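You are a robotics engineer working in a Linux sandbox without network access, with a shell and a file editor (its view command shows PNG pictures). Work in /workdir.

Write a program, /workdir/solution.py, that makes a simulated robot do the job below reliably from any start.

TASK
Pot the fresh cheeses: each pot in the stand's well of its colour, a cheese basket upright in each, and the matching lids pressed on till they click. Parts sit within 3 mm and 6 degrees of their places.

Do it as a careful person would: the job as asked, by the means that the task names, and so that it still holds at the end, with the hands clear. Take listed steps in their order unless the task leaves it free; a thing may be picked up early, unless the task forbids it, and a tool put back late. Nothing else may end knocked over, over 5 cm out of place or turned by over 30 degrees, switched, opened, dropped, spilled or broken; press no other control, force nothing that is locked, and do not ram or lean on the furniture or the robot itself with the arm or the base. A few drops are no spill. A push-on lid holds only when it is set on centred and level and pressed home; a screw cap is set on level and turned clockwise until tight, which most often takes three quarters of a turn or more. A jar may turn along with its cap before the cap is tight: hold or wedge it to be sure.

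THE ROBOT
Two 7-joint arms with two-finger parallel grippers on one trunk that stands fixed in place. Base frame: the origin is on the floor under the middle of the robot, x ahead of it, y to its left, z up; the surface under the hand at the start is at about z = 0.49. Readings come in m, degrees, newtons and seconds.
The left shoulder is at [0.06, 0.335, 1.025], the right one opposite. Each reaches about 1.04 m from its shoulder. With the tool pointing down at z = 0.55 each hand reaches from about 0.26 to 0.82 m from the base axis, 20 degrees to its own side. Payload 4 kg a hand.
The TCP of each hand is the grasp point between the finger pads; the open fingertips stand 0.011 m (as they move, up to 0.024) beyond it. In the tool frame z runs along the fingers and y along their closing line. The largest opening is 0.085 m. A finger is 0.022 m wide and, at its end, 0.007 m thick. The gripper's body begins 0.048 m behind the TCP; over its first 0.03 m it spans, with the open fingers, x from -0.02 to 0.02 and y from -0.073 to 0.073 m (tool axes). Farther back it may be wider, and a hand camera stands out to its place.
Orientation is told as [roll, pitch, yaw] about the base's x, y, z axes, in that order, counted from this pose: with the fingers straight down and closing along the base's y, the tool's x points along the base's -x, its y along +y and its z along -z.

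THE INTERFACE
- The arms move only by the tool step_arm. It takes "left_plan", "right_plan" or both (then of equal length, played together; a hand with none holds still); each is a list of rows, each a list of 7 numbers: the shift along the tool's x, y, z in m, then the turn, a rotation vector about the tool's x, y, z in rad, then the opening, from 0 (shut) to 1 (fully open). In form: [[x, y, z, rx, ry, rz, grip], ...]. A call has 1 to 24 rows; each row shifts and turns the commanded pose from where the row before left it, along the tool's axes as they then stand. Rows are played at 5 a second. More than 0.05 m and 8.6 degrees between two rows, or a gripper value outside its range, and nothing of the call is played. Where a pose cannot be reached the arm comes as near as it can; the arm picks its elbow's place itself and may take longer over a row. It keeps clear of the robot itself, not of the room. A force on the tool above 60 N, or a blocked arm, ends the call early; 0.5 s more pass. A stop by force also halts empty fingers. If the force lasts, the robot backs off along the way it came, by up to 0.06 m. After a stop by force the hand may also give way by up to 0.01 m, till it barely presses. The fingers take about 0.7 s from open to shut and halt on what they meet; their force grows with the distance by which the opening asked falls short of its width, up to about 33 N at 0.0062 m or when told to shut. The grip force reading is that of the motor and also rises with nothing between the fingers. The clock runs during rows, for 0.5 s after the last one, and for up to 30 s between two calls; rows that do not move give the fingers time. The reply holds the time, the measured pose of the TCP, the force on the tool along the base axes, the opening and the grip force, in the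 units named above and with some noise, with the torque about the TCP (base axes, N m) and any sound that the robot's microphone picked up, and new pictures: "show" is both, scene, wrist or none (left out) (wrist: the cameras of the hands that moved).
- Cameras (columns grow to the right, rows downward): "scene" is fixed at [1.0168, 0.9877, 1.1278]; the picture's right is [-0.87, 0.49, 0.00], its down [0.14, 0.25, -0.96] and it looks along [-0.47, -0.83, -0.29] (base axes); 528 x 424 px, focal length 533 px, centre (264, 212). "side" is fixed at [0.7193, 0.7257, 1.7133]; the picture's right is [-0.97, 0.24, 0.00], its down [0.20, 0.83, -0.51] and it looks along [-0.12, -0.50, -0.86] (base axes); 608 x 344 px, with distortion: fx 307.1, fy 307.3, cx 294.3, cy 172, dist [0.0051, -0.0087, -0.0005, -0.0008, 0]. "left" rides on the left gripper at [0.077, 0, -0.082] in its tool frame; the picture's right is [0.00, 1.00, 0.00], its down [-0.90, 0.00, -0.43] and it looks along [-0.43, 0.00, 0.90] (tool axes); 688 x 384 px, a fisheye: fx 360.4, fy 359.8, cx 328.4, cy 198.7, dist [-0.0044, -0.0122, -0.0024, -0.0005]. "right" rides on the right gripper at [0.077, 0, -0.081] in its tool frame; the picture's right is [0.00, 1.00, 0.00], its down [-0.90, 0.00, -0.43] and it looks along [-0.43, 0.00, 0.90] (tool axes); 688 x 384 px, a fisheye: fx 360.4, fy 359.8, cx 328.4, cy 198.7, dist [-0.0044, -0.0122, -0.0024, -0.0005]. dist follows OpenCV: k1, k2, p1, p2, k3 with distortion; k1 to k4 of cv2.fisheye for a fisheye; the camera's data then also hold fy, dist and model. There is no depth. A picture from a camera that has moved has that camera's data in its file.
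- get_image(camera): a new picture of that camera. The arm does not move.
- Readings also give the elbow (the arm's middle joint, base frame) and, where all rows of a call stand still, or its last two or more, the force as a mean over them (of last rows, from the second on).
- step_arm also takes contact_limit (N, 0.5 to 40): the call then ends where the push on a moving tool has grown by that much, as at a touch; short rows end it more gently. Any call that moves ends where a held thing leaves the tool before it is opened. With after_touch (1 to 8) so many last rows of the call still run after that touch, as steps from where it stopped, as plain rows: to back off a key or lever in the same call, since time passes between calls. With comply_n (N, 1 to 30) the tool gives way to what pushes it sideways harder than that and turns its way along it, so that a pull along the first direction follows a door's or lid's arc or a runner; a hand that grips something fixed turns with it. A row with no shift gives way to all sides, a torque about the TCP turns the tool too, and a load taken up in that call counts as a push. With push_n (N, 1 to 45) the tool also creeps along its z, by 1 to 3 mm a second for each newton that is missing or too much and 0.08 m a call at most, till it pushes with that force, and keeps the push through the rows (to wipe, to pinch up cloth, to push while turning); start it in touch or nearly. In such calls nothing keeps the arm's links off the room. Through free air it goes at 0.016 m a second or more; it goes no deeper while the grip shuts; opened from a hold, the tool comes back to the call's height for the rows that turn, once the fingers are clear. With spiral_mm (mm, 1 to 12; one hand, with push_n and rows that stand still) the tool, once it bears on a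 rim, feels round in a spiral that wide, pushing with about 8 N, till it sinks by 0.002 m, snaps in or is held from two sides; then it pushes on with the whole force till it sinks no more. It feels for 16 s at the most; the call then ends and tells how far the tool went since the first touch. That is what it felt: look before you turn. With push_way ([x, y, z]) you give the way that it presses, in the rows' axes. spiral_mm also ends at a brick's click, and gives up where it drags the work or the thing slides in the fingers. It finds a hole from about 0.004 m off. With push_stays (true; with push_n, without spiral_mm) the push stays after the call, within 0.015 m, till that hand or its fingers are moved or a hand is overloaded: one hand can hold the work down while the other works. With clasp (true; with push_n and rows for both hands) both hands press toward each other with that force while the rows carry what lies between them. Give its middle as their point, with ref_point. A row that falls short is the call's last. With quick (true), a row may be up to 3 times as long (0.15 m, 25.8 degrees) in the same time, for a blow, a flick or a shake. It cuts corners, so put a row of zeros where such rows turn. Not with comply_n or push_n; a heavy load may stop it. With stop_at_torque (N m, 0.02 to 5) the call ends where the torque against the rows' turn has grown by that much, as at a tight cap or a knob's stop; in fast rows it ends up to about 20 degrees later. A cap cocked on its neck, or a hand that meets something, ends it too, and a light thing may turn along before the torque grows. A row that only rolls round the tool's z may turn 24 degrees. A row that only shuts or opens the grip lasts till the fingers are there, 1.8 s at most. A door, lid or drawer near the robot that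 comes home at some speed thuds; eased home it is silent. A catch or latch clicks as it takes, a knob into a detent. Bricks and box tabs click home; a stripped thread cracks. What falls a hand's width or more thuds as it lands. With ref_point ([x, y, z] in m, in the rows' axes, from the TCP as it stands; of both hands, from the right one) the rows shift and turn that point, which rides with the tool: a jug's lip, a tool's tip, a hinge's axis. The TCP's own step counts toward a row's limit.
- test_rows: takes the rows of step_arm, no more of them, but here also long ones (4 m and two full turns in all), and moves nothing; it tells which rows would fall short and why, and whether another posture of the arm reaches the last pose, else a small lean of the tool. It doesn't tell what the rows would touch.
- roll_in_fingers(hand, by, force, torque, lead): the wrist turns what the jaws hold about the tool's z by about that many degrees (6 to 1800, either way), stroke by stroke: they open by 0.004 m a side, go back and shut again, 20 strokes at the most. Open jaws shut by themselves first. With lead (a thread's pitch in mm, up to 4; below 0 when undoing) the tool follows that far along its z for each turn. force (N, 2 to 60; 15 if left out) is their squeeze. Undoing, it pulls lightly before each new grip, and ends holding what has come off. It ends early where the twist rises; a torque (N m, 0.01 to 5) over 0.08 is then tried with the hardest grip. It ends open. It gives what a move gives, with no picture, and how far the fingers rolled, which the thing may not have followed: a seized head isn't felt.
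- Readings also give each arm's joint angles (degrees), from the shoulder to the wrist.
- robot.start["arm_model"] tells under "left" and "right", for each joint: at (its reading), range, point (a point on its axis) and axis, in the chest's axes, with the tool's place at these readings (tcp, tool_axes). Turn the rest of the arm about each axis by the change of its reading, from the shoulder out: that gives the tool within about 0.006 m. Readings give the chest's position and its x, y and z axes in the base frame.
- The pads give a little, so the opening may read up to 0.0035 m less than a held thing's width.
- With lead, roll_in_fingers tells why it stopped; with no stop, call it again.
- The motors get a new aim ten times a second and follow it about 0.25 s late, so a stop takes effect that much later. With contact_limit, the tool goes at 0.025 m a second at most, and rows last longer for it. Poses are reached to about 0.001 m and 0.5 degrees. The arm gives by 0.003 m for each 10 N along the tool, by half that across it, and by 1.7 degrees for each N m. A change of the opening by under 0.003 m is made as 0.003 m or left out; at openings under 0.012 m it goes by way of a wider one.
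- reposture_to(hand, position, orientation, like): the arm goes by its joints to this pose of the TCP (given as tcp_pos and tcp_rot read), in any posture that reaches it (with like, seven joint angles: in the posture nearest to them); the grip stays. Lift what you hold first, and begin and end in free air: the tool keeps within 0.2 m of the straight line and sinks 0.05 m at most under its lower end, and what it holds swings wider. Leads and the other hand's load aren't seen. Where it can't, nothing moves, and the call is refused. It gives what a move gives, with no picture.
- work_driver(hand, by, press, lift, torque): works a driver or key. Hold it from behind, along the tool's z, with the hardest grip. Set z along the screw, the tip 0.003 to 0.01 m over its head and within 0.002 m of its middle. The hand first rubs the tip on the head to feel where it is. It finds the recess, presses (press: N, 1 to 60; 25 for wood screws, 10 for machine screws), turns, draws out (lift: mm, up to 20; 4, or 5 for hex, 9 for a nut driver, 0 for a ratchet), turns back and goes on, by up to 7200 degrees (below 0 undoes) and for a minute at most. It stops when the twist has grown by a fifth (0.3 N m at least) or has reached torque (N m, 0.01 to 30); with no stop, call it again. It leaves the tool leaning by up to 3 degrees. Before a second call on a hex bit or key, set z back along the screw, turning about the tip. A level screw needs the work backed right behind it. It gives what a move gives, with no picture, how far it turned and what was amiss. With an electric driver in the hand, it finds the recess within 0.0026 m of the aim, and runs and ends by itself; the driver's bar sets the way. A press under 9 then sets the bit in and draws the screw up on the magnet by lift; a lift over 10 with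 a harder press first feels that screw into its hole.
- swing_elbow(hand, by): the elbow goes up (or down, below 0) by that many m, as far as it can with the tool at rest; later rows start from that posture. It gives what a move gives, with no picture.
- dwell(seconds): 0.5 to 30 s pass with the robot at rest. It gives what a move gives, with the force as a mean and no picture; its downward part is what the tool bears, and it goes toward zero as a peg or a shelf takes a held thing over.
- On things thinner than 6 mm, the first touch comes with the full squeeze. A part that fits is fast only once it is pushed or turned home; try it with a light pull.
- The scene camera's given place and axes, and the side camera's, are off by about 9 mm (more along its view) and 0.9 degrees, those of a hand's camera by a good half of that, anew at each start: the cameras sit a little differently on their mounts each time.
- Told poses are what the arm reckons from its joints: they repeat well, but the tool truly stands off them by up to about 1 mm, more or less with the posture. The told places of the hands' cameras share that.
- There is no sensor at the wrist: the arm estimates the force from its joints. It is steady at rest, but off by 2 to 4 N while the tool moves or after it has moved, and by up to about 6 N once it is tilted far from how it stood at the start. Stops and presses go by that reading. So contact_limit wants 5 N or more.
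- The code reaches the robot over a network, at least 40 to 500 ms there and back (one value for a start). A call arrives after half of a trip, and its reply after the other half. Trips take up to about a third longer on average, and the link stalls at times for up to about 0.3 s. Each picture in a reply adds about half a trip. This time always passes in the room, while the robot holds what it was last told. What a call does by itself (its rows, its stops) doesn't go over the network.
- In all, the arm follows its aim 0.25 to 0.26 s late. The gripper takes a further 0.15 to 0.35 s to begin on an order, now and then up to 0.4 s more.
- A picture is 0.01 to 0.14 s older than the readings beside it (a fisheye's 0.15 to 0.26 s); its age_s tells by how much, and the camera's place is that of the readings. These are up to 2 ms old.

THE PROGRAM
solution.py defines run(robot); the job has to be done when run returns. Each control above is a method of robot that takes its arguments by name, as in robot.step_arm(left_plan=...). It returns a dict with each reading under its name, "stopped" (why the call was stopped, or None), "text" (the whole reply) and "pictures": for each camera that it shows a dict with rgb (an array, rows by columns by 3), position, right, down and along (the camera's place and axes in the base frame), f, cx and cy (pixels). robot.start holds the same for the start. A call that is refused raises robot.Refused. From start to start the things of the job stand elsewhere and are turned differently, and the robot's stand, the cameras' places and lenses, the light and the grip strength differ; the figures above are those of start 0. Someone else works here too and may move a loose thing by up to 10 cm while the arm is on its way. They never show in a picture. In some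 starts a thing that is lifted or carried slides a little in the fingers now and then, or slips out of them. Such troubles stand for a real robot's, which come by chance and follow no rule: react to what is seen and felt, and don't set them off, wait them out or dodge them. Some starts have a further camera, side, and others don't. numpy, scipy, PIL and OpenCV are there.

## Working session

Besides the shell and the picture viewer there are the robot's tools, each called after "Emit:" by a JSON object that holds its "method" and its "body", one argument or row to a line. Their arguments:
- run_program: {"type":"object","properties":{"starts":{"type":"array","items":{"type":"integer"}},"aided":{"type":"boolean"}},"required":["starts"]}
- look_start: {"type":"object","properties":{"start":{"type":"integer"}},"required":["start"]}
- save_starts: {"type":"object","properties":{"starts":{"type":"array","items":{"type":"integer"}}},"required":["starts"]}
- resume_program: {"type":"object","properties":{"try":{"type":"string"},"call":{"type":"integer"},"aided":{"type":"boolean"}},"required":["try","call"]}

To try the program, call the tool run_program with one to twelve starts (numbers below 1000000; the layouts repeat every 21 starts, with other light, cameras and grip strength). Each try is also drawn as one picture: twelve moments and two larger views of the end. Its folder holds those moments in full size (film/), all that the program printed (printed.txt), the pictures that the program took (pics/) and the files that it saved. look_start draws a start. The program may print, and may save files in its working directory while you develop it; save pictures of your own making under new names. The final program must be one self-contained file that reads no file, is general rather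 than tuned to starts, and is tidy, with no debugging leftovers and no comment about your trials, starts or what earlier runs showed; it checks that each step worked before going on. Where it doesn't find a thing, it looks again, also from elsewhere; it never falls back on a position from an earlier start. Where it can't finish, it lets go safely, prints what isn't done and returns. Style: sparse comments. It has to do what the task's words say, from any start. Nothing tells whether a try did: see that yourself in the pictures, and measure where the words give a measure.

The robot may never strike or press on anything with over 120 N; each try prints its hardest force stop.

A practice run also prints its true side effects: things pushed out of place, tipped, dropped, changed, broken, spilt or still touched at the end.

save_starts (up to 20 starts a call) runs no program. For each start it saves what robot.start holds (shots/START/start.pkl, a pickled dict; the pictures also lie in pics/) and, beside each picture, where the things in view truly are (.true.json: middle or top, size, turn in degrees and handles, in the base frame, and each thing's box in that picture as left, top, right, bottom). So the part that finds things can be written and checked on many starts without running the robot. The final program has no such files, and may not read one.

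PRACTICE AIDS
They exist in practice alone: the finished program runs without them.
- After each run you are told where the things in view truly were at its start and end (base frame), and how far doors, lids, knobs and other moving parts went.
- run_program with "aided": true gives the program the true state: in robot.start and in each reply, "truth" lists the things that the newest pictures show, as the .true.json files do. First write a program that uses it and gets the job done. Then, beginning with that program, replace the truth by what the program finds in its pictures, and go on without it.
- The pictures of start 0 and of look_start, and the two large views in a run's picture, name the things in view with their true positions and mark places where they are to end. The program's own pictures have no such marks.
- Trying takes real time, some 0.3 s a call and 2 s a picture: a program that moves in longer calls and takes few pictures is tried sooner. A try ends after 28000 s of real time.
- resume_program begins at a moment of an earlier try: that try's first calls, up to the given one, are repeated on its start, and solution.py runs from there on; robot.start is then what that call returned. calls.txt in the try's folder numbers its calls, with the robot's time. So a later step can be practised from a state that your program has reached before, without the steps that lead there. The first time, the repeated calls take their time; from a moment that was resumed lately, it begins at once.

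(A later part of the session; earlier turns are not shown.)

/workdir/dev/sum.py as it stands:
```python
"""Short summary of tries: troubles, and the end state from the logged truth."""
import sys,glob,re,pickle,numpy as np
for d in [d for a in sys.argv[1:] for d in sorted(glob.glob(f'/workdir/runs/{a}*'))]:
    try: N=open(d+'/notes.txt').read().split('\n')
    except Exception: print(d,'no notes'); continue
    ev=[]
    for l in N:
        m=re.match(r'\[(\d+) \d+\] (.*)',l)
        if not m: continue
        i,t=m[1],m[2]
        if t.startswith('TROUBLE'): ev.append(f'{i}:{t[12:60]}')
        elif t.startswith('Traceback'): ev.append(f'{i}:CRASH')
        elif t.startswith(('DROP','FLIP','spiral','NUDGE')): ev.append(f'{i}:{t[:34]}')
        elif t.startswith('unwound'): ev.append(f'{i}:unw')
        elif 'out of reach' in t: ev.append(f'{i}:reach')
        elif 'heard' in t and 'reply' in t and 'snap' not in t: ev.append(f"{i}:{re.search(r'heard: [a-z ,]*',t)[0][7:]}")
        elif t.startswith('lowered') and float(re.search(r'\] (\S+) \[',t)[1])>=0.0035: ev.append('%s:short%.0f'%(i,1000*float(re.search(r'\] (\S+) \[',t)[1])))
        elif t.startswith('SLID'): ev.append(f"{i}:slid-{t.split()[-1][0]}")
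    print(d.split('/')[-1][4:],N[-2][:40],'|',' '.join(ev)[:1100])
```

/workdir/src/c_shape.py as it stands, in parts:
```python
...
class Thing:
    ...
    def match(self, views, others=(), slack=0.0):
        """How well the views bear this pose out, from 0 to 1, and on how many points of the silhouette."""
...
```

Emit:
{"method": "run_program", "body": {
  "starts": [295,297,299,301,303,305,308,310,312,314],
  "aided": true
}}

```text
start 295: the program ran to its end; ended at 659 s after 415 calls; force stops 0; side effects: none; picture: runs/016_start295/film.png
truly, at the start (base frame, m): pot stand middle [0.61, 0.18, 0.798], turned -90.0 degrees; red cheese pot middle [0.515, 0.329, 0.809], turned 84.0 degrees; cheese basket middle [0.557, 0.494, 0.813], turned 12.0 degrees; blue cheese pot middle [0.545, 0.025, 0.809], turned -90.0 degrees; cheese basket middle [0.574, -0.046, 0.813], turned -33.0 degrees; green cheese pot middle [0.7, 0.03, 0.809], turned -134.0 degrees; cheese basket middle [0.711, -0.147, 0.813], turned -177.0 degrees; yellow cheese pot middle [0.727, 0.357, 0.809], turned 179.0 degrees; cheese basket middle [0.651, 0.364, 0.813], turned 171.0 degrees; red pot lid middle [0.624, -0.153, 0.795], turned -9.0 degrees; blue pot lid middle [0.695, 0.531, 0.795], turned -13.0 degrees; green pot lid middle [0.437, 0.453, 0.791], turned -47.0 degrees; yellow pot lid middle [0.511, -0.181, 0.795], turned 94.0 degrees; black work board middle [0.6, 0.18, 0.777], turned -90.0 degrees
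truly, at the end (base frame, m): pot stand middle [0.61, 0.18, 0.798], turned -90.0 degrees; red cheese pot middle [0.565, 0.228, 0.823], turned 84.0 degrees; cheese basket middle [0.656, 0.133, 0.831], turned -51.0 degrees; blue cheese pot middle [0.565, 0.132, 0.823], turned -120.0 degrees; cheese basket middle [0.566, 0.227, 0.831], turned -92.0 degrees; green cheese pot middle [0.657, 0.227, 0.823], turned 167.0 degrees; cheese basket middle [0.657, 0.228, 0.831], turned 5.0 degrees; yellow cheese pot middle [0.656, 0.132, 0.823], turned 149.0 degrees; cheese basket middle [0.566, 0.132, 0.831], turned 110.0 degrees; red pot lid middle [0.565, 0.228, 0.853], turned -80.0 degrees; blue pot lid middle [0.565, 0.132, 0.853], turned -102.0 degrees; green pot lid middle [0.657, 0.227, 0.853], turned -137.0 degrees; yellow pot lid middle [0.656, 0.132, 0.853], turned 124.0 degrees
All four cheeses are potted.

start 297: the program ran to its end; ended at 632 s after 345 calls; force stops 0; side effects: none; picture: runs/016_start297/film.png
truly, at the start (base frame, m): pot stand middle [0.61, 0.13, 0.798], turned -90.0 degrees; red cheese pot middle [0.525, 0.299, 0.809], turned -17.0 degrees; cheese basket middle [0.394, 0.389, 0.792], turned 89.0 degrees; blue cheese pot middle [0.545, -0.025, 0.809], turned -90.0 degrees; cheese basket middle [0.547, -0.147, 0.813], turned 47.0 degrees; green cheese pot middle [0.707, -0.025, 0.809], turned 22.0 degrees; cheese basket middle [0.725, -0.169, 0.813], turned 166.0 degrees; yellow cheese pot middle [0.74, 0.331, 0.809], turned -79.0 degrees; cheese basket middle [0.626, 0.393, 0.813], turned 92.0 degrees; red pot lid middle [0.614, -0.229, 0.795], turned 77.0 degrees; blue pot lid middle [0.701, 0.481, 0.795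], turned 29.0 degrees; green pot lid middle [0.58, 0.465, 0.795], turned -168.0 degrees; yellow pot lid middle [0.471, -0.254, 0.792], turned 145.0 degrees; black work board middle [0.6, 0.13, 0.777], turned -90.0 degrees
truly, at the end (base frame, m): pot stand middle [0.61, 0.129, 0.798], turned -90.0 degrees; red cheese pot middle [0.566, 0.177, 0.823], turned -15.0 degrees; cheese basket middle [0.658, 0.177, 0.831], turned -179.0 degrees; blue cheese pot middle [0.565, 0.081, 0.823], turned 179.0 degrees; cheese basket middle [0.566, 0.178, 0.831], turned 47.0 degrees; green cheese pot middle [0.657, 0.177, 0.823], turned -9.0 degrees; cheese basket middle [0.657, 0.08, 0.831], turned -136.0 degrees; yellow cheese pot middle [0.657, 0.081, 0.823], turned -110.0 degrees; cheese basket middle [0.564, 0.08, 0.831], turned 91.0 degrees; red pot lid middle [0.566, 0.177, 0.853], turned 167.0 degrees; blue pot lid middle [0.565, 0.081, 0.853], turned -71.0 degrees; green pot lid middle [0.657, 0.177, 0.853], turned 132.0 degrees; yellow pot lid middle [0.657, 0.081, 0.853], turned -61.0 degrees
All four cheeses are potted.

start 299: the program ran to its end; ended at 1177 s after 692 calls; force stops 1, the hardest at 78 N; side effects: none; picture: runs/016_start299/film.png
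truly, at the start (base frame, m): pot stand middle [0.61, 0.13, 0.798], turned -90.0 degrees; red cheese pot middle [0.499, 0.288, 0.809], turned -27.0 degrees; cheese basket middle [0.633, 0.496, 0.813], turned 111.0 degrees; blue cheese pot middle [0.521, -0.038, 0.809], turned -1.0 degrees; cheese basket middle [0.473, -0.231, 0.813], turned 87.0 degrees; green cheese pot middle [0.742, -0.016, 0.809], turned -174.0 degrees; cheese basket middle [0.631, -0.12, 0.813], turned -171.0 degrees; yellow cheese pot middle [0.769, 0.31, 0.803], turned 175.0 degrees; cheese basket middle [0.636, 0.349, 0.813], turned 103.0 degrees; red pot lid middle [0.758, -0.153, 0.793], turned 26.0 degrees; blue pot lid middle [0.465, 0.417, 0.795], turned 0.0 degrees; green pot lid middle [0.739, 0.498, 0.792], turned -82.0 degrees; yellow pot lid middle [0.579, -0.246, 0.795], turned 66.0 degrees; black work board middle [0.6, 0.13, 0.777], turned -90.0 degrees
truly, at the end (base frame, m): pot stand middle [0.61, 0.13, 0.798], turned -90.0 degrees; red cheese pot middle [0.564, 0.177, 0.823], turned -27.0 degrees; cheese basket middle [0.657, 0.083, 0.831], turned 57.0 degrees; blue cheese pot middle [0.565, 0.081, 0.823], turned -92.0 degrees; cheese basket middle [0.473, -0.231, 0.813], turned 87.0 degrees; green cheese pot middle [0.655, 0.177, 0.823], turned -94.0 degrees; cheese basket middle [0.564, 0.178, 0.831], turned -159.0 degrees; yellow cheese pot middle [0.656, 0.082, 0.823], turned 57.0 degrees; cheese basket middle [0.566, 0.081, 0.831], turned 43.0 degrees; red pot lid middle [0.564, 0.177, 0.853], turned 86.0 degrees; blue pot lid middle [0.565, 0.081, 0.853], turned 104.0 degrees; green pot lid middle [0.74, 0.498, 0.792], turned -82.0 degrees; yellow pot lid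 middle [0.656, 0.082, 0.853], turned 46.0 degrees
Not done: no basket at the green well; no lid at the green well

start 301: the program ran to its end; ended at 716 s after 437 calls; force stops 0; side effects: none; picture: runs/016_start301/film.png
truly, at the start (base frame, m): pot stand middle [0.61, 0.13, 0.798], turned -90.0 degrees; red cheese pot middle [0.545, 0.285, 0.809], turned -90.0 degrees; cheese basket middle [0.602, 0.366, 0.813], turned 135.0 degrees; blue cheese pot middle [0.539, -0.018, 0.809], turned -81.0 degrees; cheese basket middle [0.545, -0.11, 0.813], turned -90.0 degrees; green cheese pot middle [0.66, -0.025, 0.809], turned -90.0 degrees; cheese basket middle [0.717, -0.101, 0.813], turned -64.0 degrees; yellow cheese pot middle [0.719, 0.338, 0.809], turned -21.0 degrees; cheese basket middle [0.807, 0.162, 0.792], turned 93.0 degrees; red pot lid middle [0.642, -0.18, 0.795], turned 174.0 degrees; blue pot lid middle [0.704, 0.465, 0.795], turned -139.0 degrees; green pot lid middle [0.575, 0.466, 0.795], turned 6.0 degrees; yellow pot lid middle [0.492, -0.209, 0.795], turned 98.0 degrees; black work board middle [0.6, 0.13, 0.777], turned -90.0 degrees
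truly, at the end (base frame, m): pot stand middle [0.61, 0.13, 0.798], turned -90.0 degrees; red cheese pot middle [0.565, 0.177, 0.823], turned 180.0 degrees; cheese basket middle [0.564, 0.081, 0.831], turned 136.0 degrees; blue cheese pot middle [0.564, 0.081, 0.823], turned -116.0 degrees; cheese basket middle [0.565, 0.176, 0.831], turned -130.0 degrees; green cheese pot middle [0.657, 0.177, 0.823], turned -120.0 degrees; cheese basket middle [0.656, 0.081, 0.831], turned -52.0 degrees; yellow cheese pot middle [0.657, 0.081, 0.823], turned 147.0 degrees; cheese basket middle [0.657, 0.177, 0.831], turned -71.0 degrees; red pot lid middle [0.565, 0.177, 0.853], turned -76.0 degrees; blue pot lid middle [0.564, 0.081, 0.853], turned 161.0 degrees; green pot lid middle [0.657, 0.177, 0.853], turned 6.0 degrees; yellow pot lid middle [0.657, 0.081, 0.853], turned 18.0 degrees
All four cheeses are potted.

start 303: the program ran to its end; ended at 811 s after 503 calls; force stops 0; side effects: none; picture: runs/016_start303/film.png
truly, at the start (base frame, m): pot stand middle [0.66, 0.13, 0.798], turned -90.0 degrees; red cheese pot middle [0.52, 0.316, 0.809], turned -136.0 degrees; cheese basket middle [0.507, 0.444, 0.813], turned -161.0 degrees; blue cheese pot middle [0.595, -0.025, 0.809], turned -90.0 degrees; cheese basket middle [0.595, -0.11, 0.813], turned -90.0 degrees; green cheese pot middle [0.71, -0.025, 0.809], turned -90.0 degrees; cheese basket middle [0.669, -0.219, 0.813], turned 47.0 degrees; yellow cheese pot middle [0.71, 0.285, 0.809], turned -90.0 degrees; cheese basket middle [0.79, 0.252, 0.813], turned 170.0 degrees; red pot lid middle [0.758, -0.23, 0.795], turned 146.0 degrees; blue pot lid middle [0.683, 0.485, 0.795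], turned -89.0 degrees; green pot lid middle [0.59, 0.458, 0.795], turned 180.0 degrees; yellow pot lid middle [0.563, -0.28, 0.788], turned 17.0 degrees; black work board middle [0.65, 0.13, 0.777], turned -90.0 degrees
truly, at the end (base frame, m): pot stand middle [0.66, 0.13, 0.798], turned -90.0 degrees; red cheese pot middle [0.615, 0.178, 0.823], turned 136.0 degrees; cheese basket middle [0.707, 0.178, 0.831], turned 140.0 degrees; blue cheese pot middle [0.615, 0.082, 0.823], turned -120.0 degrees; cheese basket middle [0.615, 0.178, 0.831], turned 25.0 degrees; green cheese pot middle [0.707, 0.178, 0.823], turned -119.0 degrees; cheese basket middle [0.706, 0.083, 0.831], turned 104.0 degrees; yellow cheese pot middle [0.706, 0.082, 0.823], turned 53.0 degrees; cheese basket middle [0.615, 0.083, 0.831], turned 119.0 degrees; red pot lid middle [0.615, 0.178, 0.853], turned -177.0 degrees; blue pot lid middle [0.615, 0.082, 0.853], turned -148.0 degrees; green pot lid middle [0.707, 0.178, 0.853], turned 180.0 degrees; yellow pot lid middle [0.706, 0.082, 0.853], turned -167.0 degrees
All four cheeses are potted.

start 305: the program ran to its end; ended at 848 s after 437 calls; force stops 0; side effects: none; picture: runs/016_start305/film.png
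truly, at the start (base frame, m): pot stand middle [0.573, 0.14, 0.798], turned -85.0 degrees; red cheese pot middle [0.473, 0.311, 0.809], turned -69.0 degrees; cheese basket middle [0.607, 0.434, 0.813], turned -14.0 degrees; blue cheese pot middle [0.535, -0.099, 0.809], turned -80.0 degrees; cheese basket middle [0.549, -0.28, 0.799], turned -107.0 degrees; green cheese pot middle [0.798, 0.181, 0.797], turned 69.0 degrees; cheese basket middle [0.617, -0.109, 0.813], turned 45.0 degrees; yellow cheese pot middle [0.74, 0.321, 0.809], turned -111.0 degrees; cheese basket middle [0.614, 0.339, 0.813], turned 51.0 degrees; red pot lid middle [0.72, -0.196, 0.795], turned 146.0 degrees; blue pot lid middle [0.7, 0.442, 0.795], turned -38.0 degrees; green pot lid middle [0.44, 0.433, 0.791], turned -48.0 degrees; yellow pot lid middle [0.536, -0.18, 0.795], turned 79.0 degrees; black work board middle [0.601, 0.126, 0.777], turned -91.0 degrees
truly, at the end (base frame, m): pot stand middle [0.573, 0.14, 0.798], turned -85.0 degrees; red cheese pot middle [0.523, 0.185, 0.823], turned 21.0 degrees; cheese basket middle [0.524, 0.185, 0.831], turned -11.0 degrees; blue cheese pot middle [0.532, 0.089, 0.823], turned -121.0 degrees; cheese basket middle [0.623, 0.097, 0.831], turned -1.0 degrees; green cheese pot middle [0.614, 0.192, 0.823], turned -57.0 degrees; cheese basket middle [0.532, 0.089, 0.831], turned 45.0 degrees; yellow cheese pot middle [0.623, 0.097, 0.823], turned -143.0 degrees; cheese basket middle [0.585, 0.143, 0.823], turned -89.0 degrees; red pot lid middle [0.523, 0.185, 0.853], turned -94.0 degrees; blue pot lid middle [0.532, 0.089, 0.853], turned -27.0 degrees; green pot lid middle [0.44, 0.433, 0.791], turned -48.0 degrees; yellow pot lid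 middle [0.623, 0.097, 0.853], turned -171.0 degrees
Not done: no basket at the green well; no lid at the green well

start 308: the program ran to its end; ended at 729 s after 430 calls; force stops 0; side effects: none; picture: runs/016_start308/film.png
truly, at the start (base frame, m): pot stand middle [0.66, 0.18, 0.798], turned -90.0 degrees; red cheese pot middle [0.512, 0.294, 0.809], turned -23.0 degrees; cheese basket middle [0.595, 0.42, 0.813], turned -90.0 degrees; blue cheese pot middle [0.595, 0.025, 0.809], turned -90.0 degrees; cheese basket middle [0.605, -0.051, 0.813], turned 38.0 degrees; green cheese pot middle [0.699, 0.04, 0.809], turned -88.0 degrees; cheese basket middle [0.719, -0.11, 0.813], turned 123.0 degrees; yellow cheese pot middle [0.694, 0.348, 0.809], turned 87.0 degrees; cheese basket middle [0.86, 0.398, 0.792], turned -93.0 degrees; red pot lid middle [0.739, -0.214, 0.791], turned -108.0 degrees; blue pot lid middle [0.651, 0.551, 0.795], turned -111.0 degrees; green pot lid middle [0.49, 0.502, 0.792], turned -98.0 degrees; yellow pot lid middle [0.643, -0.22, 0.79], turned 62.0 degrees; black work board middle [0.65, 0.18, 0.777], turned -90.0 degrees
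truly, at the end (base frame, m): pot stand middle [0.66, 0.18, 0.798], turned -90.0 degrees; red cheese pot middle [0.615, 0.227, 0.823], turned 75.0 degrees; cheese basket middle [0.614, 0.227, 0.831], turned -163.0 degrees; blue cheese pot middle [0.614, 0.131, 0.823], turned -119.0 degrees; cheese basket middle [0.614, 0.131, 0.831], turned 38.0 degrees; green cheese pot middle [0.707, 0.227, 0.823], turned -139.0 degrees; cheese basket middle [0.707, 0.132, 0.831], turned -166.0 degrees; yellow cheese pot middle [0.706, 0.132, 0.823], turned -65.0 degrees; cheese basket middle [0.707, 0.227, 0.831], turned -28.0 degrees; red pot lid middle [0.615, 0.227, 0.853], turned 13.0 degrees; blue pot lid middle [0.614, 0.131, 0.853], turned -171.0 degrees; green pot lid middle [0.707, 0.227, 0.853], turned -39.0 degrees; yellow pot lid middle [0.706, 0.132, 0.853], turned 164.0 degrees
All four cheeses are potted.

start 310: the program ran to its end; ended at 609 s after 392 calls; force stops 0; side effects: none; picture: runs/016_start310/film.png
truly, at the start (base frame, m): pot stand middle [0.61, 0.18, 0.798], turned -90.0 degrees; red cheese pot middle [0.545, 0.335, 0.809], turned -90.0 degrees; cheese basket middle [0.666, 0.503, 0.813], turned 146.0 degrees; blue cheese pot middle [0.552, -0.234, 0.795], turned -85.0 degrees; cheese basket middle [0.471, -0.185, 0.813], turned -166.0 degrees; green cheese pot middle [0.66, 0.025, 0.809], turned -90.0 degrees; cheese basket middle [0.741, -0.173, 0.813], turned -6.0 degrees; yellow cheese pot middle [0.66, 0.335, 0.809], turned -90.0 degrees; cheese basket middle [0.65, 0.408, 0.813], turned 5.0 degrees; red pot lid middle [0.734, -0.084, 0.795], turned 24.0 degrees; blue pot lid middle [0.748, 0.48, 0.795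], turned -104.0 degrees; green pot lid middle [0.508, 0.424, 0.795], turned 39.0 degrees; yellow pot lid middle [0.523, -0.064, 0.795], turned -160.0 degrees; black work board middle [0.6, 0.18, 0.777], turned -90.0 degrees
truly, at the end (base frame, m): pot stand middle [0.61, 0.18, 0.798], turned -90.0 degrees; red cheese pot middle [0.565, 0.228, 0.823], turned -179.0 degrees; cheese basket middle [0.566, 0.228, 0.831], turned 88.0 degrees; blue cheese pot middle [0.564, 0.131, 0.823], turned -46.0 degrees; cheese basket middle [0.657, 0.227, 0.831], turned -137.0 degrees; green cheese pot middle [0.658, 0.227, 0.823], turned -121.0 degrees; cheese basket middle [0.657, 0.132, 0.831], turned 75.0 degrees; yellow cheese pot middle [0.657, 0.132, 0.823], turned 119.0 degrees; cheese basket middle [0.564, 0.132, 0.831], turned -53.0 degrees; red pot lid middle [0.565, 0.228, 0.853], turned 54.0 degrees; blue pot lid middle [0.564, 0.131, 0.853], turned -5.0 degrees; green pot lid middle [0.658, 0.227, 0.853], turned 40.0 degrees; yellow pot lid middle [0.657, 0.132, 0.853], turned 141.0 degrees
All four cheeses are potted.

start 312: the program ran to its end; ended at 730 s after 426 calls; force stops 0; side effects: none; picture: runs/016_start312/film.png
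truly, at the start (base frame, m): pot stand middle [0.66, 0.13, 0.798], turned -90.0 degrees; red cheese pot middle [0.458, 0.25, 0.797], turned 71.0 degrees; cheese basket middle [0.636, 0.379, 0.813], turned 179.0 degrees; blue cheese pot middle [0.595, -0.025, 0.809], turned -90.0 degrees; cheese basket middle [0.596, -0.314, 0.792], turned 1.0 degrees; green cheese pot middle [0.819, -0.02, 0.803], turned -19.0 degrees; cheese basket middle [0.703, -0.174, 0.813], turned 162.0 degrees; yellow cheese pot middle [0.71, 0.285, 0.809], turned -90.0 degrees; cheese basket middle [0.78, 0.349, 0.813], turned 98.0 degrees; red pot lid middle [0.789, -0.13, 0.795], turned -5.0 degrees; blue pot lid middle [0.532, 0.364, 0.795], turned -162.0 degrees; green pot lid middle [0.756, 0.487, 0.795], turned 58.0 degrees; yellow pot lid middle [0.57, -0.18, 0.795], turned -1.0 degrees; black work board middle [0.65, 0.13, 0.777], turned -90.0 degrees
truly, at the end (base frame, m): pot stand middle [0.66, 0.13, 0.798], turned -90.0 degrees; red cheese pot middle [0.615, 0.178, 0.823], turned -109.0 degrees; cheese basket middle [0.615, 0.177, 0.831], turned 118.0 degrees; blue cheese pot middle [0.615, 0.081, 0.823], turned -89.0 degrees; cheese basket middle [0.597, -0.326, 0.792], turned 0.0 degrees; green cheese pot middle [0.706, 0.178, 0.823], turned 118.0 degrees; cheese basket middle [0.706, 0.082, 0.831], turned -150.0 degrees; yellow cheese pot middle [0.706, 0.082, 0.823], turned -110.0 degrees; cheese basket middle [0.615, 0.081, 0.831], turned 40.0 degrees; red pot lid middle [0.615, 0.178, 0.853], turned 35.0 degrees; blue pot lid middle [0.615, 0.081, 0.853], turned 137.0 degrees; green pot lid middle [0.756, 0.487, 0.795], turned 58.0 degrees; yellow pot lid middle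 [0.654, 0.135, 0.817], turned 107.0 degrees
truly, parts that move: white mailer front wall turns from 90 (shut) to 0 (open) degrees: 0 at the start, 0 to 0 on the way, 0 at the end
Not done: no lid at the yellow well; no basket at the green well; no lid at the green well

start 314: the program ran to its end; ended at 858 s after 465 calls; force stops 0; side effects: none; picture: runs/016_start314/film.png
truly, at the start (base frame, m): pot stand middle [0.61, 0.28, 0.798], turned -90.0 degrees; red cheese pot middle [0.473, 0.331, 0.809], turned 173.0 degrees; cheese basket middle [0.511, 0.531, 0.813], turned 107.0 degrees; blue cheese pot middle [0.545, 0.125, 0.809], turned -90.0 degrees; cheese basket middle [0.569, 0.035, 0.813], turned 20.0 degrees; green cheese pot middle [0.69, 0.134, 0.809], turned -99.0 degrees; cheese basket middle [0.725, 0.045, 0.813], turned 19.0 degrees; yellow cheese pot middle [0.796, 0.232, 0.797], turned 72.0 degrees; cheese basket middle [0.7, 0.53, 0.813], turned -55.0 degrees; red pot lid middle [0.744, -0.092, 0.791], turned -137.0 degrees; blue pot lid middle [0.643, 0.638, 0.795], turned 15.0 degrees; green pot lid middle [0.54, 0.608, 0.795], turned 180.0 degrees; yellow pot lid middle [0.552, -0.122, 0.789], turned 141.0 degrees; black work board middle [0.6, 0.28, 0.777], turned -90.0 degrees
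truly, at the end (base frame, m): pot stand middle [0.61, 0.28, 0.798], turned -90.0 degrees; red cheese pot middle [0.565, 0.328, 0.823], turned -77.0 degrees; cheese basket middle [0.657, 0.232, 0.831], turned 109.0 degrees; blue cheese pot middle [0.565, 0.232, 0.823], turned -118.0 degrees; cheese basket middle [0.565, 0.232, 0.831], turned -41.0 degrees; green cheese pot middle [0.657, 0.328, 0.823], turned -85.0 degrees; cheese basket middle [0.565, 0.327, 0.831], turned -17.0 degrees; yellow cheese pot middle [0.657, 0.232, 0.823], turned -125.0 degrees; cheese basket middle [0.657, 0.327, 0.831], turned -34.0 degrees; red pot lid middle [0.565, 0.328, 0.853], turned -117.0 degrees; blue pot lid middle [0.565, 0.232, 0.853], turned -74.0 degrees; green pot lid middle [0.657, 0.328, 0.853], turned 120.0 degrees; yellow pot lid middle [0.657, 0.232, 0.853], turned -171.0 degrees; black work board middle [0.6, 0.28, 0.777], turned -90.0 degrees
All four cheeses are potted.
```

```bash
cd /workdir; python3 dev/sum.py 016
```

```text
start295 [415 658] real 1144 cpu 66 | 61:DROP pot [0.7  0.03 0.82] 65:green pot slipped out of the fingers 168:slid-b 183:DROP basket [ 0.7  -0.12  0.92] 184:thud 187:basket slipped out of the fingers 197:basket is not where it was 213:basket is not where it was 232:slid-b 250:DROP basket [0.66 0.23 0.89] 253:basket slipped out of the fingers 270:DROP lid [0.65 0.26 0.92] 273:green lid slipped out of the fingers 307:slid-l 366:slid-l
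start297 [345 632] real 1081 cpu 47 | 166:slid-b 261:thing new lies next to the blue lid 301:thing new lies next to the yellow lid
start299 [692 1177] real 1852 cpu 107 | 81:slid-p 85:slid-p 90:slid-p 97:slid-p 102:slid-p 120:DROP pot [0.77 0.31 0.82] 124:yellow pot slipped out of the fingers 151:short4 162:left arm was stopped: stopped in row 5 (left han 213:right arm was stopped: stopped in row 5 (right h 227:hand met something on its way to the basket 240:hand met something on its way to the basket 260:DROP basket [ 0.54 -0.08  0.91] 261:thud 264:right arm was stopped: stopped in row 2 (right h 298:thud 298:left arm was stopped: stopped in row 5 (left han 315:basket is not where it was 370:left arm was stopped: stopped in row 5 (left han 386:left arm was stopped: stopped in row 5 (left han 437:slid-b 524:slid-l 549:DROP lid [0.55 0.11 0.92] 552:blue lid slipped out of the fingers 563:blue lid is not where it was 598:slid-l 636:thing new lies next to the yellow lid 648:thing new lies next to the yellow lid
start301 [437 716] real 1152 cpu 57 | 60:DROP pot [ 0.54 -0.02  0.85] 64:blue pot slipped out of the fingers 115:DROP pot [0.69 0.24 0.92] 116:thud 118:yellow pot slipped out of the fingers 171:DROP basket [ 0.38 -0.    0.92] 172:thud 174:basket slipped out of the fingers 191:DROP basket [0.4  0.09 0.92] 192:thud 195:basket slipped out of the fingers 209:thing new lies next to the basket
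start303 [503 811] real 1340 cpu 74 | 44:DROP pot [0.7  0.22 0.92] 47:yellow pot slipped out of the fingers 131:DROP pot [0.42 0.   0.92] 132:thud 134:yellow pot slipped out of the fingers 184:DROP basket [ 0.59 -0.1   0.92] 185:thud 188:basket slipped out of the fingers 262:right arm was stopped: stopped in row 5 (right h 276:basket is not between the fingers 286:basket is not where it was 304:DROP basket [ 0.6  -0.26  0.93] 305:thud 307:basket slipped out of the fingers 459:thing new lies next to the yellow lid
start305 [437 847] real 1314 cpu 77 | 97:DROP pot [0.38 0.06 0.88] 101:green pot slipped out of the fingers 118:DROP pot [0.44 0.1  0.92] 119:thud 121:green pot slipped out of the fingers 193:DROP pot [0.61 0.19 0.92] 194:thud 198:left arm was stopped: stopped in row 3 (left han 215:DROP basket [0.54 0.17 0.92] 218:basket slipped out of the fingers 273:slid-b 336:unw
start308 [430 729] real 1171 cpu 55 | 73:yellow pot is not where it was 90:DROP pot [0.59 0.27 0.92] 93:red pot slipped out of the fingers 110:DROP pot [0.57 0.32 0.86] 115:red pot slipped out of the fingers 141:slid-p 177:slid-p 211:DROP basket [0.6  0.38 0.92] 212:thud 214:basket slipped out of the fingers 249:DROP basket [0.62 0.01 0.91] 250:thud 253:left arm was stopped: stopped in row 2 (left han 289:slid-b 377:slid-l
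start310 [392 609] real 1072 cpu 54 | 50:slid-p 155:DROP basket [0.64 0.1  0.92] 158:basket slipped out of the fingers 187:thing new lies next to the basket 320:DROP lid [0.55 0.16 0.92] 323:blue lid slipped out of the fingers 358:DROP lid [ 0.58 -0.04  0.93] 359:thud 361:blue lid slipped out of the fingers
start312 [426 730] real 1127 cpu 70 | 116:DROP pot [0.44 0.02 0.81] 119:slid-p 204:DROP basket [ 0.6  -0.36  0.92] 205:thud 208:basket slipped out of the fingers 269:unw 342:DROP lid [0.69 0.11 0.92] 345:yellow lid slipped out of the fingers
start314 [465 858] real 1400 cpu 76 | 116:slid-p 124:unw 184:DROP basket [0.66 0.37 0.92] 187:basket slipped out of the fingers 205:DROP basket [0.7  0.34 0.92] 208:basket slipped out of the fingers 300:thing new lies next to the blue lid 386:DROP lid [ 0.54 -0.13  0.91] 387:thud 390:yellow lid slipped out of the fingers 424:yellow lid is not where it was
```

```bash
cd /workdir && cat > dev/show.sh <<'EOF'
show(){ awk -v a=$2 -v b=$3 '{ if (match($0,/^\[[0-9]+/)) n=substr($0,2,RLENGTH-1)+0; if (n>=a && n<=b) print substr($0,1,190)}' runs/$1/notes.txt | grep -v "\] update\|\] seated\|\] stand\|\] near" ; echo; }
EOF
. dev/show.sh; show 016_start299 76 108 | grep -v confirm;  show 016_start299 205 282
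```

```text
[77 155] put green pot [0.6553 0.1777 0.8217] [0. 0. 1.] 1.2999 green well
[79 158] load green pot [ 0.0018  0.0001 -0.0001] [-0.0805  0.0006 -0.0328] 0.8282 0.0566 [-0.0057 -0.      0.0182] [ 0.3404 -0.     -0.9403]
[81 160] load green pot [ 0.002   0.0006 -0.0003] [-0.0836 -0.0018 -0.0339] 0.7698 0.0566 [-0.0057 -0.      0.0182] [ 0.3404 -0.     -0.9403]
[81 160] SLID green pot
[83 162] load green pot [ 0.0003 -0.0002 -0.0002] [ 0.0003 -0.0054  0.0001] 0.7356 0.0566 [-0.0037  0.0006  0.0179] [ 0.2549 -0.0018 -0.967 ]
[84 164] lowered [ 0.0002 -0.     -0.    ] 0.0013 [-1.0, -0.5, 6.3] False 
[85 164] load green pot [ 0.0014 -0.0003  0.0001] [-0.0663 -0.0105 -0.0209] 0.8020 0.0566 [-0.0037  0.0006  0.0179] [ 0.2549 -0.0018 -0.967 ]
[85 164] SLID green pot
[88 167] load green pot [0.0004 0.     0.0003] [-0.0177 -0.0053 -0.0047] 0.8213 0.0566 [-0.0023  0.0004  0.0181] [ 0.1886 -0.0121 -0.982 ]
[89 169] lowered [ 0.0001  0.0007 -0.    ] 0.0016 [-0.4, -0.4, 5.3] False 
[90 169] load green pot [0.001  0.     0.0004] [-0.0569 -0.0126 -0.0139] 0.7383 0.0566 [-0.0023  0.0004  0.0181] [ 0.1886 -0.0121 -0.982 ]
[90 169] SLID green pot
[91 171] put green pot [0.6553 0.1775 0.8217] [0. 0. 1.] 0.6196 green well
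[93 173] load green pot [-0.0002  0.0004  0.0001] [-0.016  -0.0013 -0.0033] 0.8278 0.0566 [-0.0014  0.0004  0.0184] [ 0.1328 -0.0244 -0.9908]
[95 175] load green pot [0.0003 0.0007 0.    ] [-0.0214 -0.0026 -0.0044] 0.7366 0.0566 [-0.0014  0.0004  0.0184] [ 0.1328 -0.0244 -0.9908]
[96 177] lowered [ 0.001  0.    -0.   ] 0.0010 [-1.1, -0.6, 5.6] False 
[97 177] load green pot [ 0.0012  0.0003 -0.0001] [-0.0791 -0.0067 -0.0138] 0.7392 0.0566 [-0.0014  0.0004  0.0184] [ 0.1328 -0.0244 -0.9908]
[97 177] SLID green pot
[100 180] load green pot [ 0.0002  0.     -0.0004] [-0.0105 -0.0035 -0.0013] 0.7721 0.0566 [-0.0002  0.0007  0.0184] [ 0.0562 -0.0309 -0.9979]
[101 182] lowered [-0.0001  0.0013 -0.    ] 0.0014 [0.2, 0.6, 2.2] False 
[102 182] load green pot [0.0015 0.0002 0.0002] [-0.0725 -0.012  -0.0069] 0.8211 0.0566 [-0.0002  0.0007  0.0184] [ 0.0562 -0.0309 -0.9979]
[102 182] SLID green pot
[103 184] put green pot [0.6551 0.1781 0.8217] [0. 0. 1.] 0.4239 green well
[105 188] load green pot [-0.0012 -0.0001  0.0005] [-0.0173 -0.0009 -0.001 ] 0.7045 0.0566 [0.0013 0.0009 0.0186] [-0.0127 -0.0424 -0.999 ]
[107 190] load green pot [-0.0003 -0.0004  0.0003] [-0.0214 -0.0013 -0.0011] 0.6502 0.0566 [0.0013 0.0009 0.0186] [-0.0127 -0.0424 -0.999 ]
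[108 193] lowered [ 0.0007  0.0002 -0.    ] 0.0011 [1.3, 0.0, 5.2] False 

[207 344] confirm basket [ 0.0005 -0.0026  0.    ] 0.9588 82
[209 346] confirm basket [-0.0001  0.0001  0.    ] 0.9699 130
[211 349] around basket [-0.0026 -0.0003  0.0315] [ 0.1685  0.     -0.9857] [0.0001 0.0003 0.0002] [0.0064 0.0074 0.0011] 0.9633
[213 353]    reply ['stopped in row 5 (right hand): the held thing left the tool; the commanded pose is now the measured one']
[213 353] TROUBLE the right arm was stopped: stopped in row 5 (right hand): the held thing left the tool; the commanded pose is now the measured one
[221 364] try white 1 [ 0.6463 -0.062   0.8027] basket [ 0.6439 -0.06    0.8049] [ 0.3315  0.943  -0.0278] 0.8556 (np.float64(0.8555849184823421), 256)
[221 364] pick basket 4.2994
[224 374] confirm basket [-0.0009  0.0011  0.    ] 0.9205 86
[226 376] confirm basket [0.0001 0.     0.    ] 0.9004 86
[227 379]    reply ["stopped in row 6 (left hand): the force on the tool changed by as much as was asked; the commanded pose now lies on the row's line, as far along as th"]
[227 379] TROUBLE the hand met something on its way to the basket
[235 393] pick basket 6.3961
[237 397] confirm basket [-0.0012 -0.0003  0.    ] 0.9171 86
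[239 399] confirm basket [-0.0002 -0.0001  0.    ] 0.9210 86
[240 402]    reply ["stopped in row 5 (left hand): the force on the tool changed by as much as was asked; the commanded pose now lies on the row's line, as far along as th"]
[240 402] TROUBLE the hand met something on its way to the basket
[248 417] pick basket 7.0835
[251 428] confirm basket [-0.0004 -0.0023  0.    ] 0.9143 86
[253 430] confirm basket [0.0003 0.0007 0.    ] 0.8830 134
[255 433] around basket [-0.0073 -0.0002  0.0082] [ 1.     -0.004   0.0052] [ 0.0002  0.0008 -0.0002] [-0.    -0.     0.002] 0.8441
[257 436] put basket [ 0.54   -0.08    0.8048] [0.342  0.9397 0.    ] 7.0835 None
[259 438] load basket [-0.0003 -0.0008  0.0006] [ 0.     -0.     -0.0002] 0.7499 0.0433 [-0.0073 -0.      0.0082] [ 1.     -0.      0.0052]
[260 440] DROP basket [ 0.54 -0.08  0.91]
[261 441]    reply ['heard: thud']
[264 445]    reply ['stops so far: 1, the hardest at 78 N', 'stopped in row 2 (right hand): the force on the tool passed its limit at 78 N (the readings are from after the stop); the command
[264 445] TROUBLE the right arm was stopped: stopped in row 2 (right hand): the force on the tool passed its limit at 78 N (the readings are from after the stop); the commanded pose is now t
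[265 447]    reply ['stops so far: 1, the hardest at 78 N']
[266 448]    reply ['stops so far: 1, the hardest at 78 N']
[267 452]    reply ['stops so far: 1, the hardest at 78 N']
[269 455]    reply ['stops so far: 1, the hardest at 78 N']
[271 458]    reply ['stops so far: 1, the hardest at 78 N']
[272 458] try white 1 [ 0.5506 -0.0537  0.8027] basket [ 0.5511 -0.0538  0.8045] [ 0.3325  0.9426 -0.0305] 0.8607 (np.float64(0.8607224928046393), 254)
[272 458] pick basket 4.4401
[273 463]    reply ['stops so far: 1, the hardest at 78 N']
[274 468]    reply ['stops so far: 1, the hardest at 78 N']
[275 468] confirm basket [-0.0004  0.001   0.    ] 0.9393 86
[276 470]    reply ['stops so far: 1, the hardest at 78 N']
[277 470] confirm basket [-0.0001  0.0001  0.    ] 0.9212 80
[278 473]    reply ['stops so far: 1, the hardest at 78 N']
[279 473] around basket [ 0.0162 -0.0003  0.0228] [-0.8647  0.0032 -0.5023] [ 0.0001  0.0002 -0.0003] [-0.0032  0.0007  0.0056] 0.8820
[280 475]    reply ['stops so far: 1, the hardest at 78 N']
[281 477]    reply ['stops so far: 1, the hardest at 78 N']
[281 477] put basket [0.38   0.     0.7977] [ 0. -0.  1.] 3.9788 None
[282 480]    reply ['stops so far: 1, the hardest at 78 N']
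```

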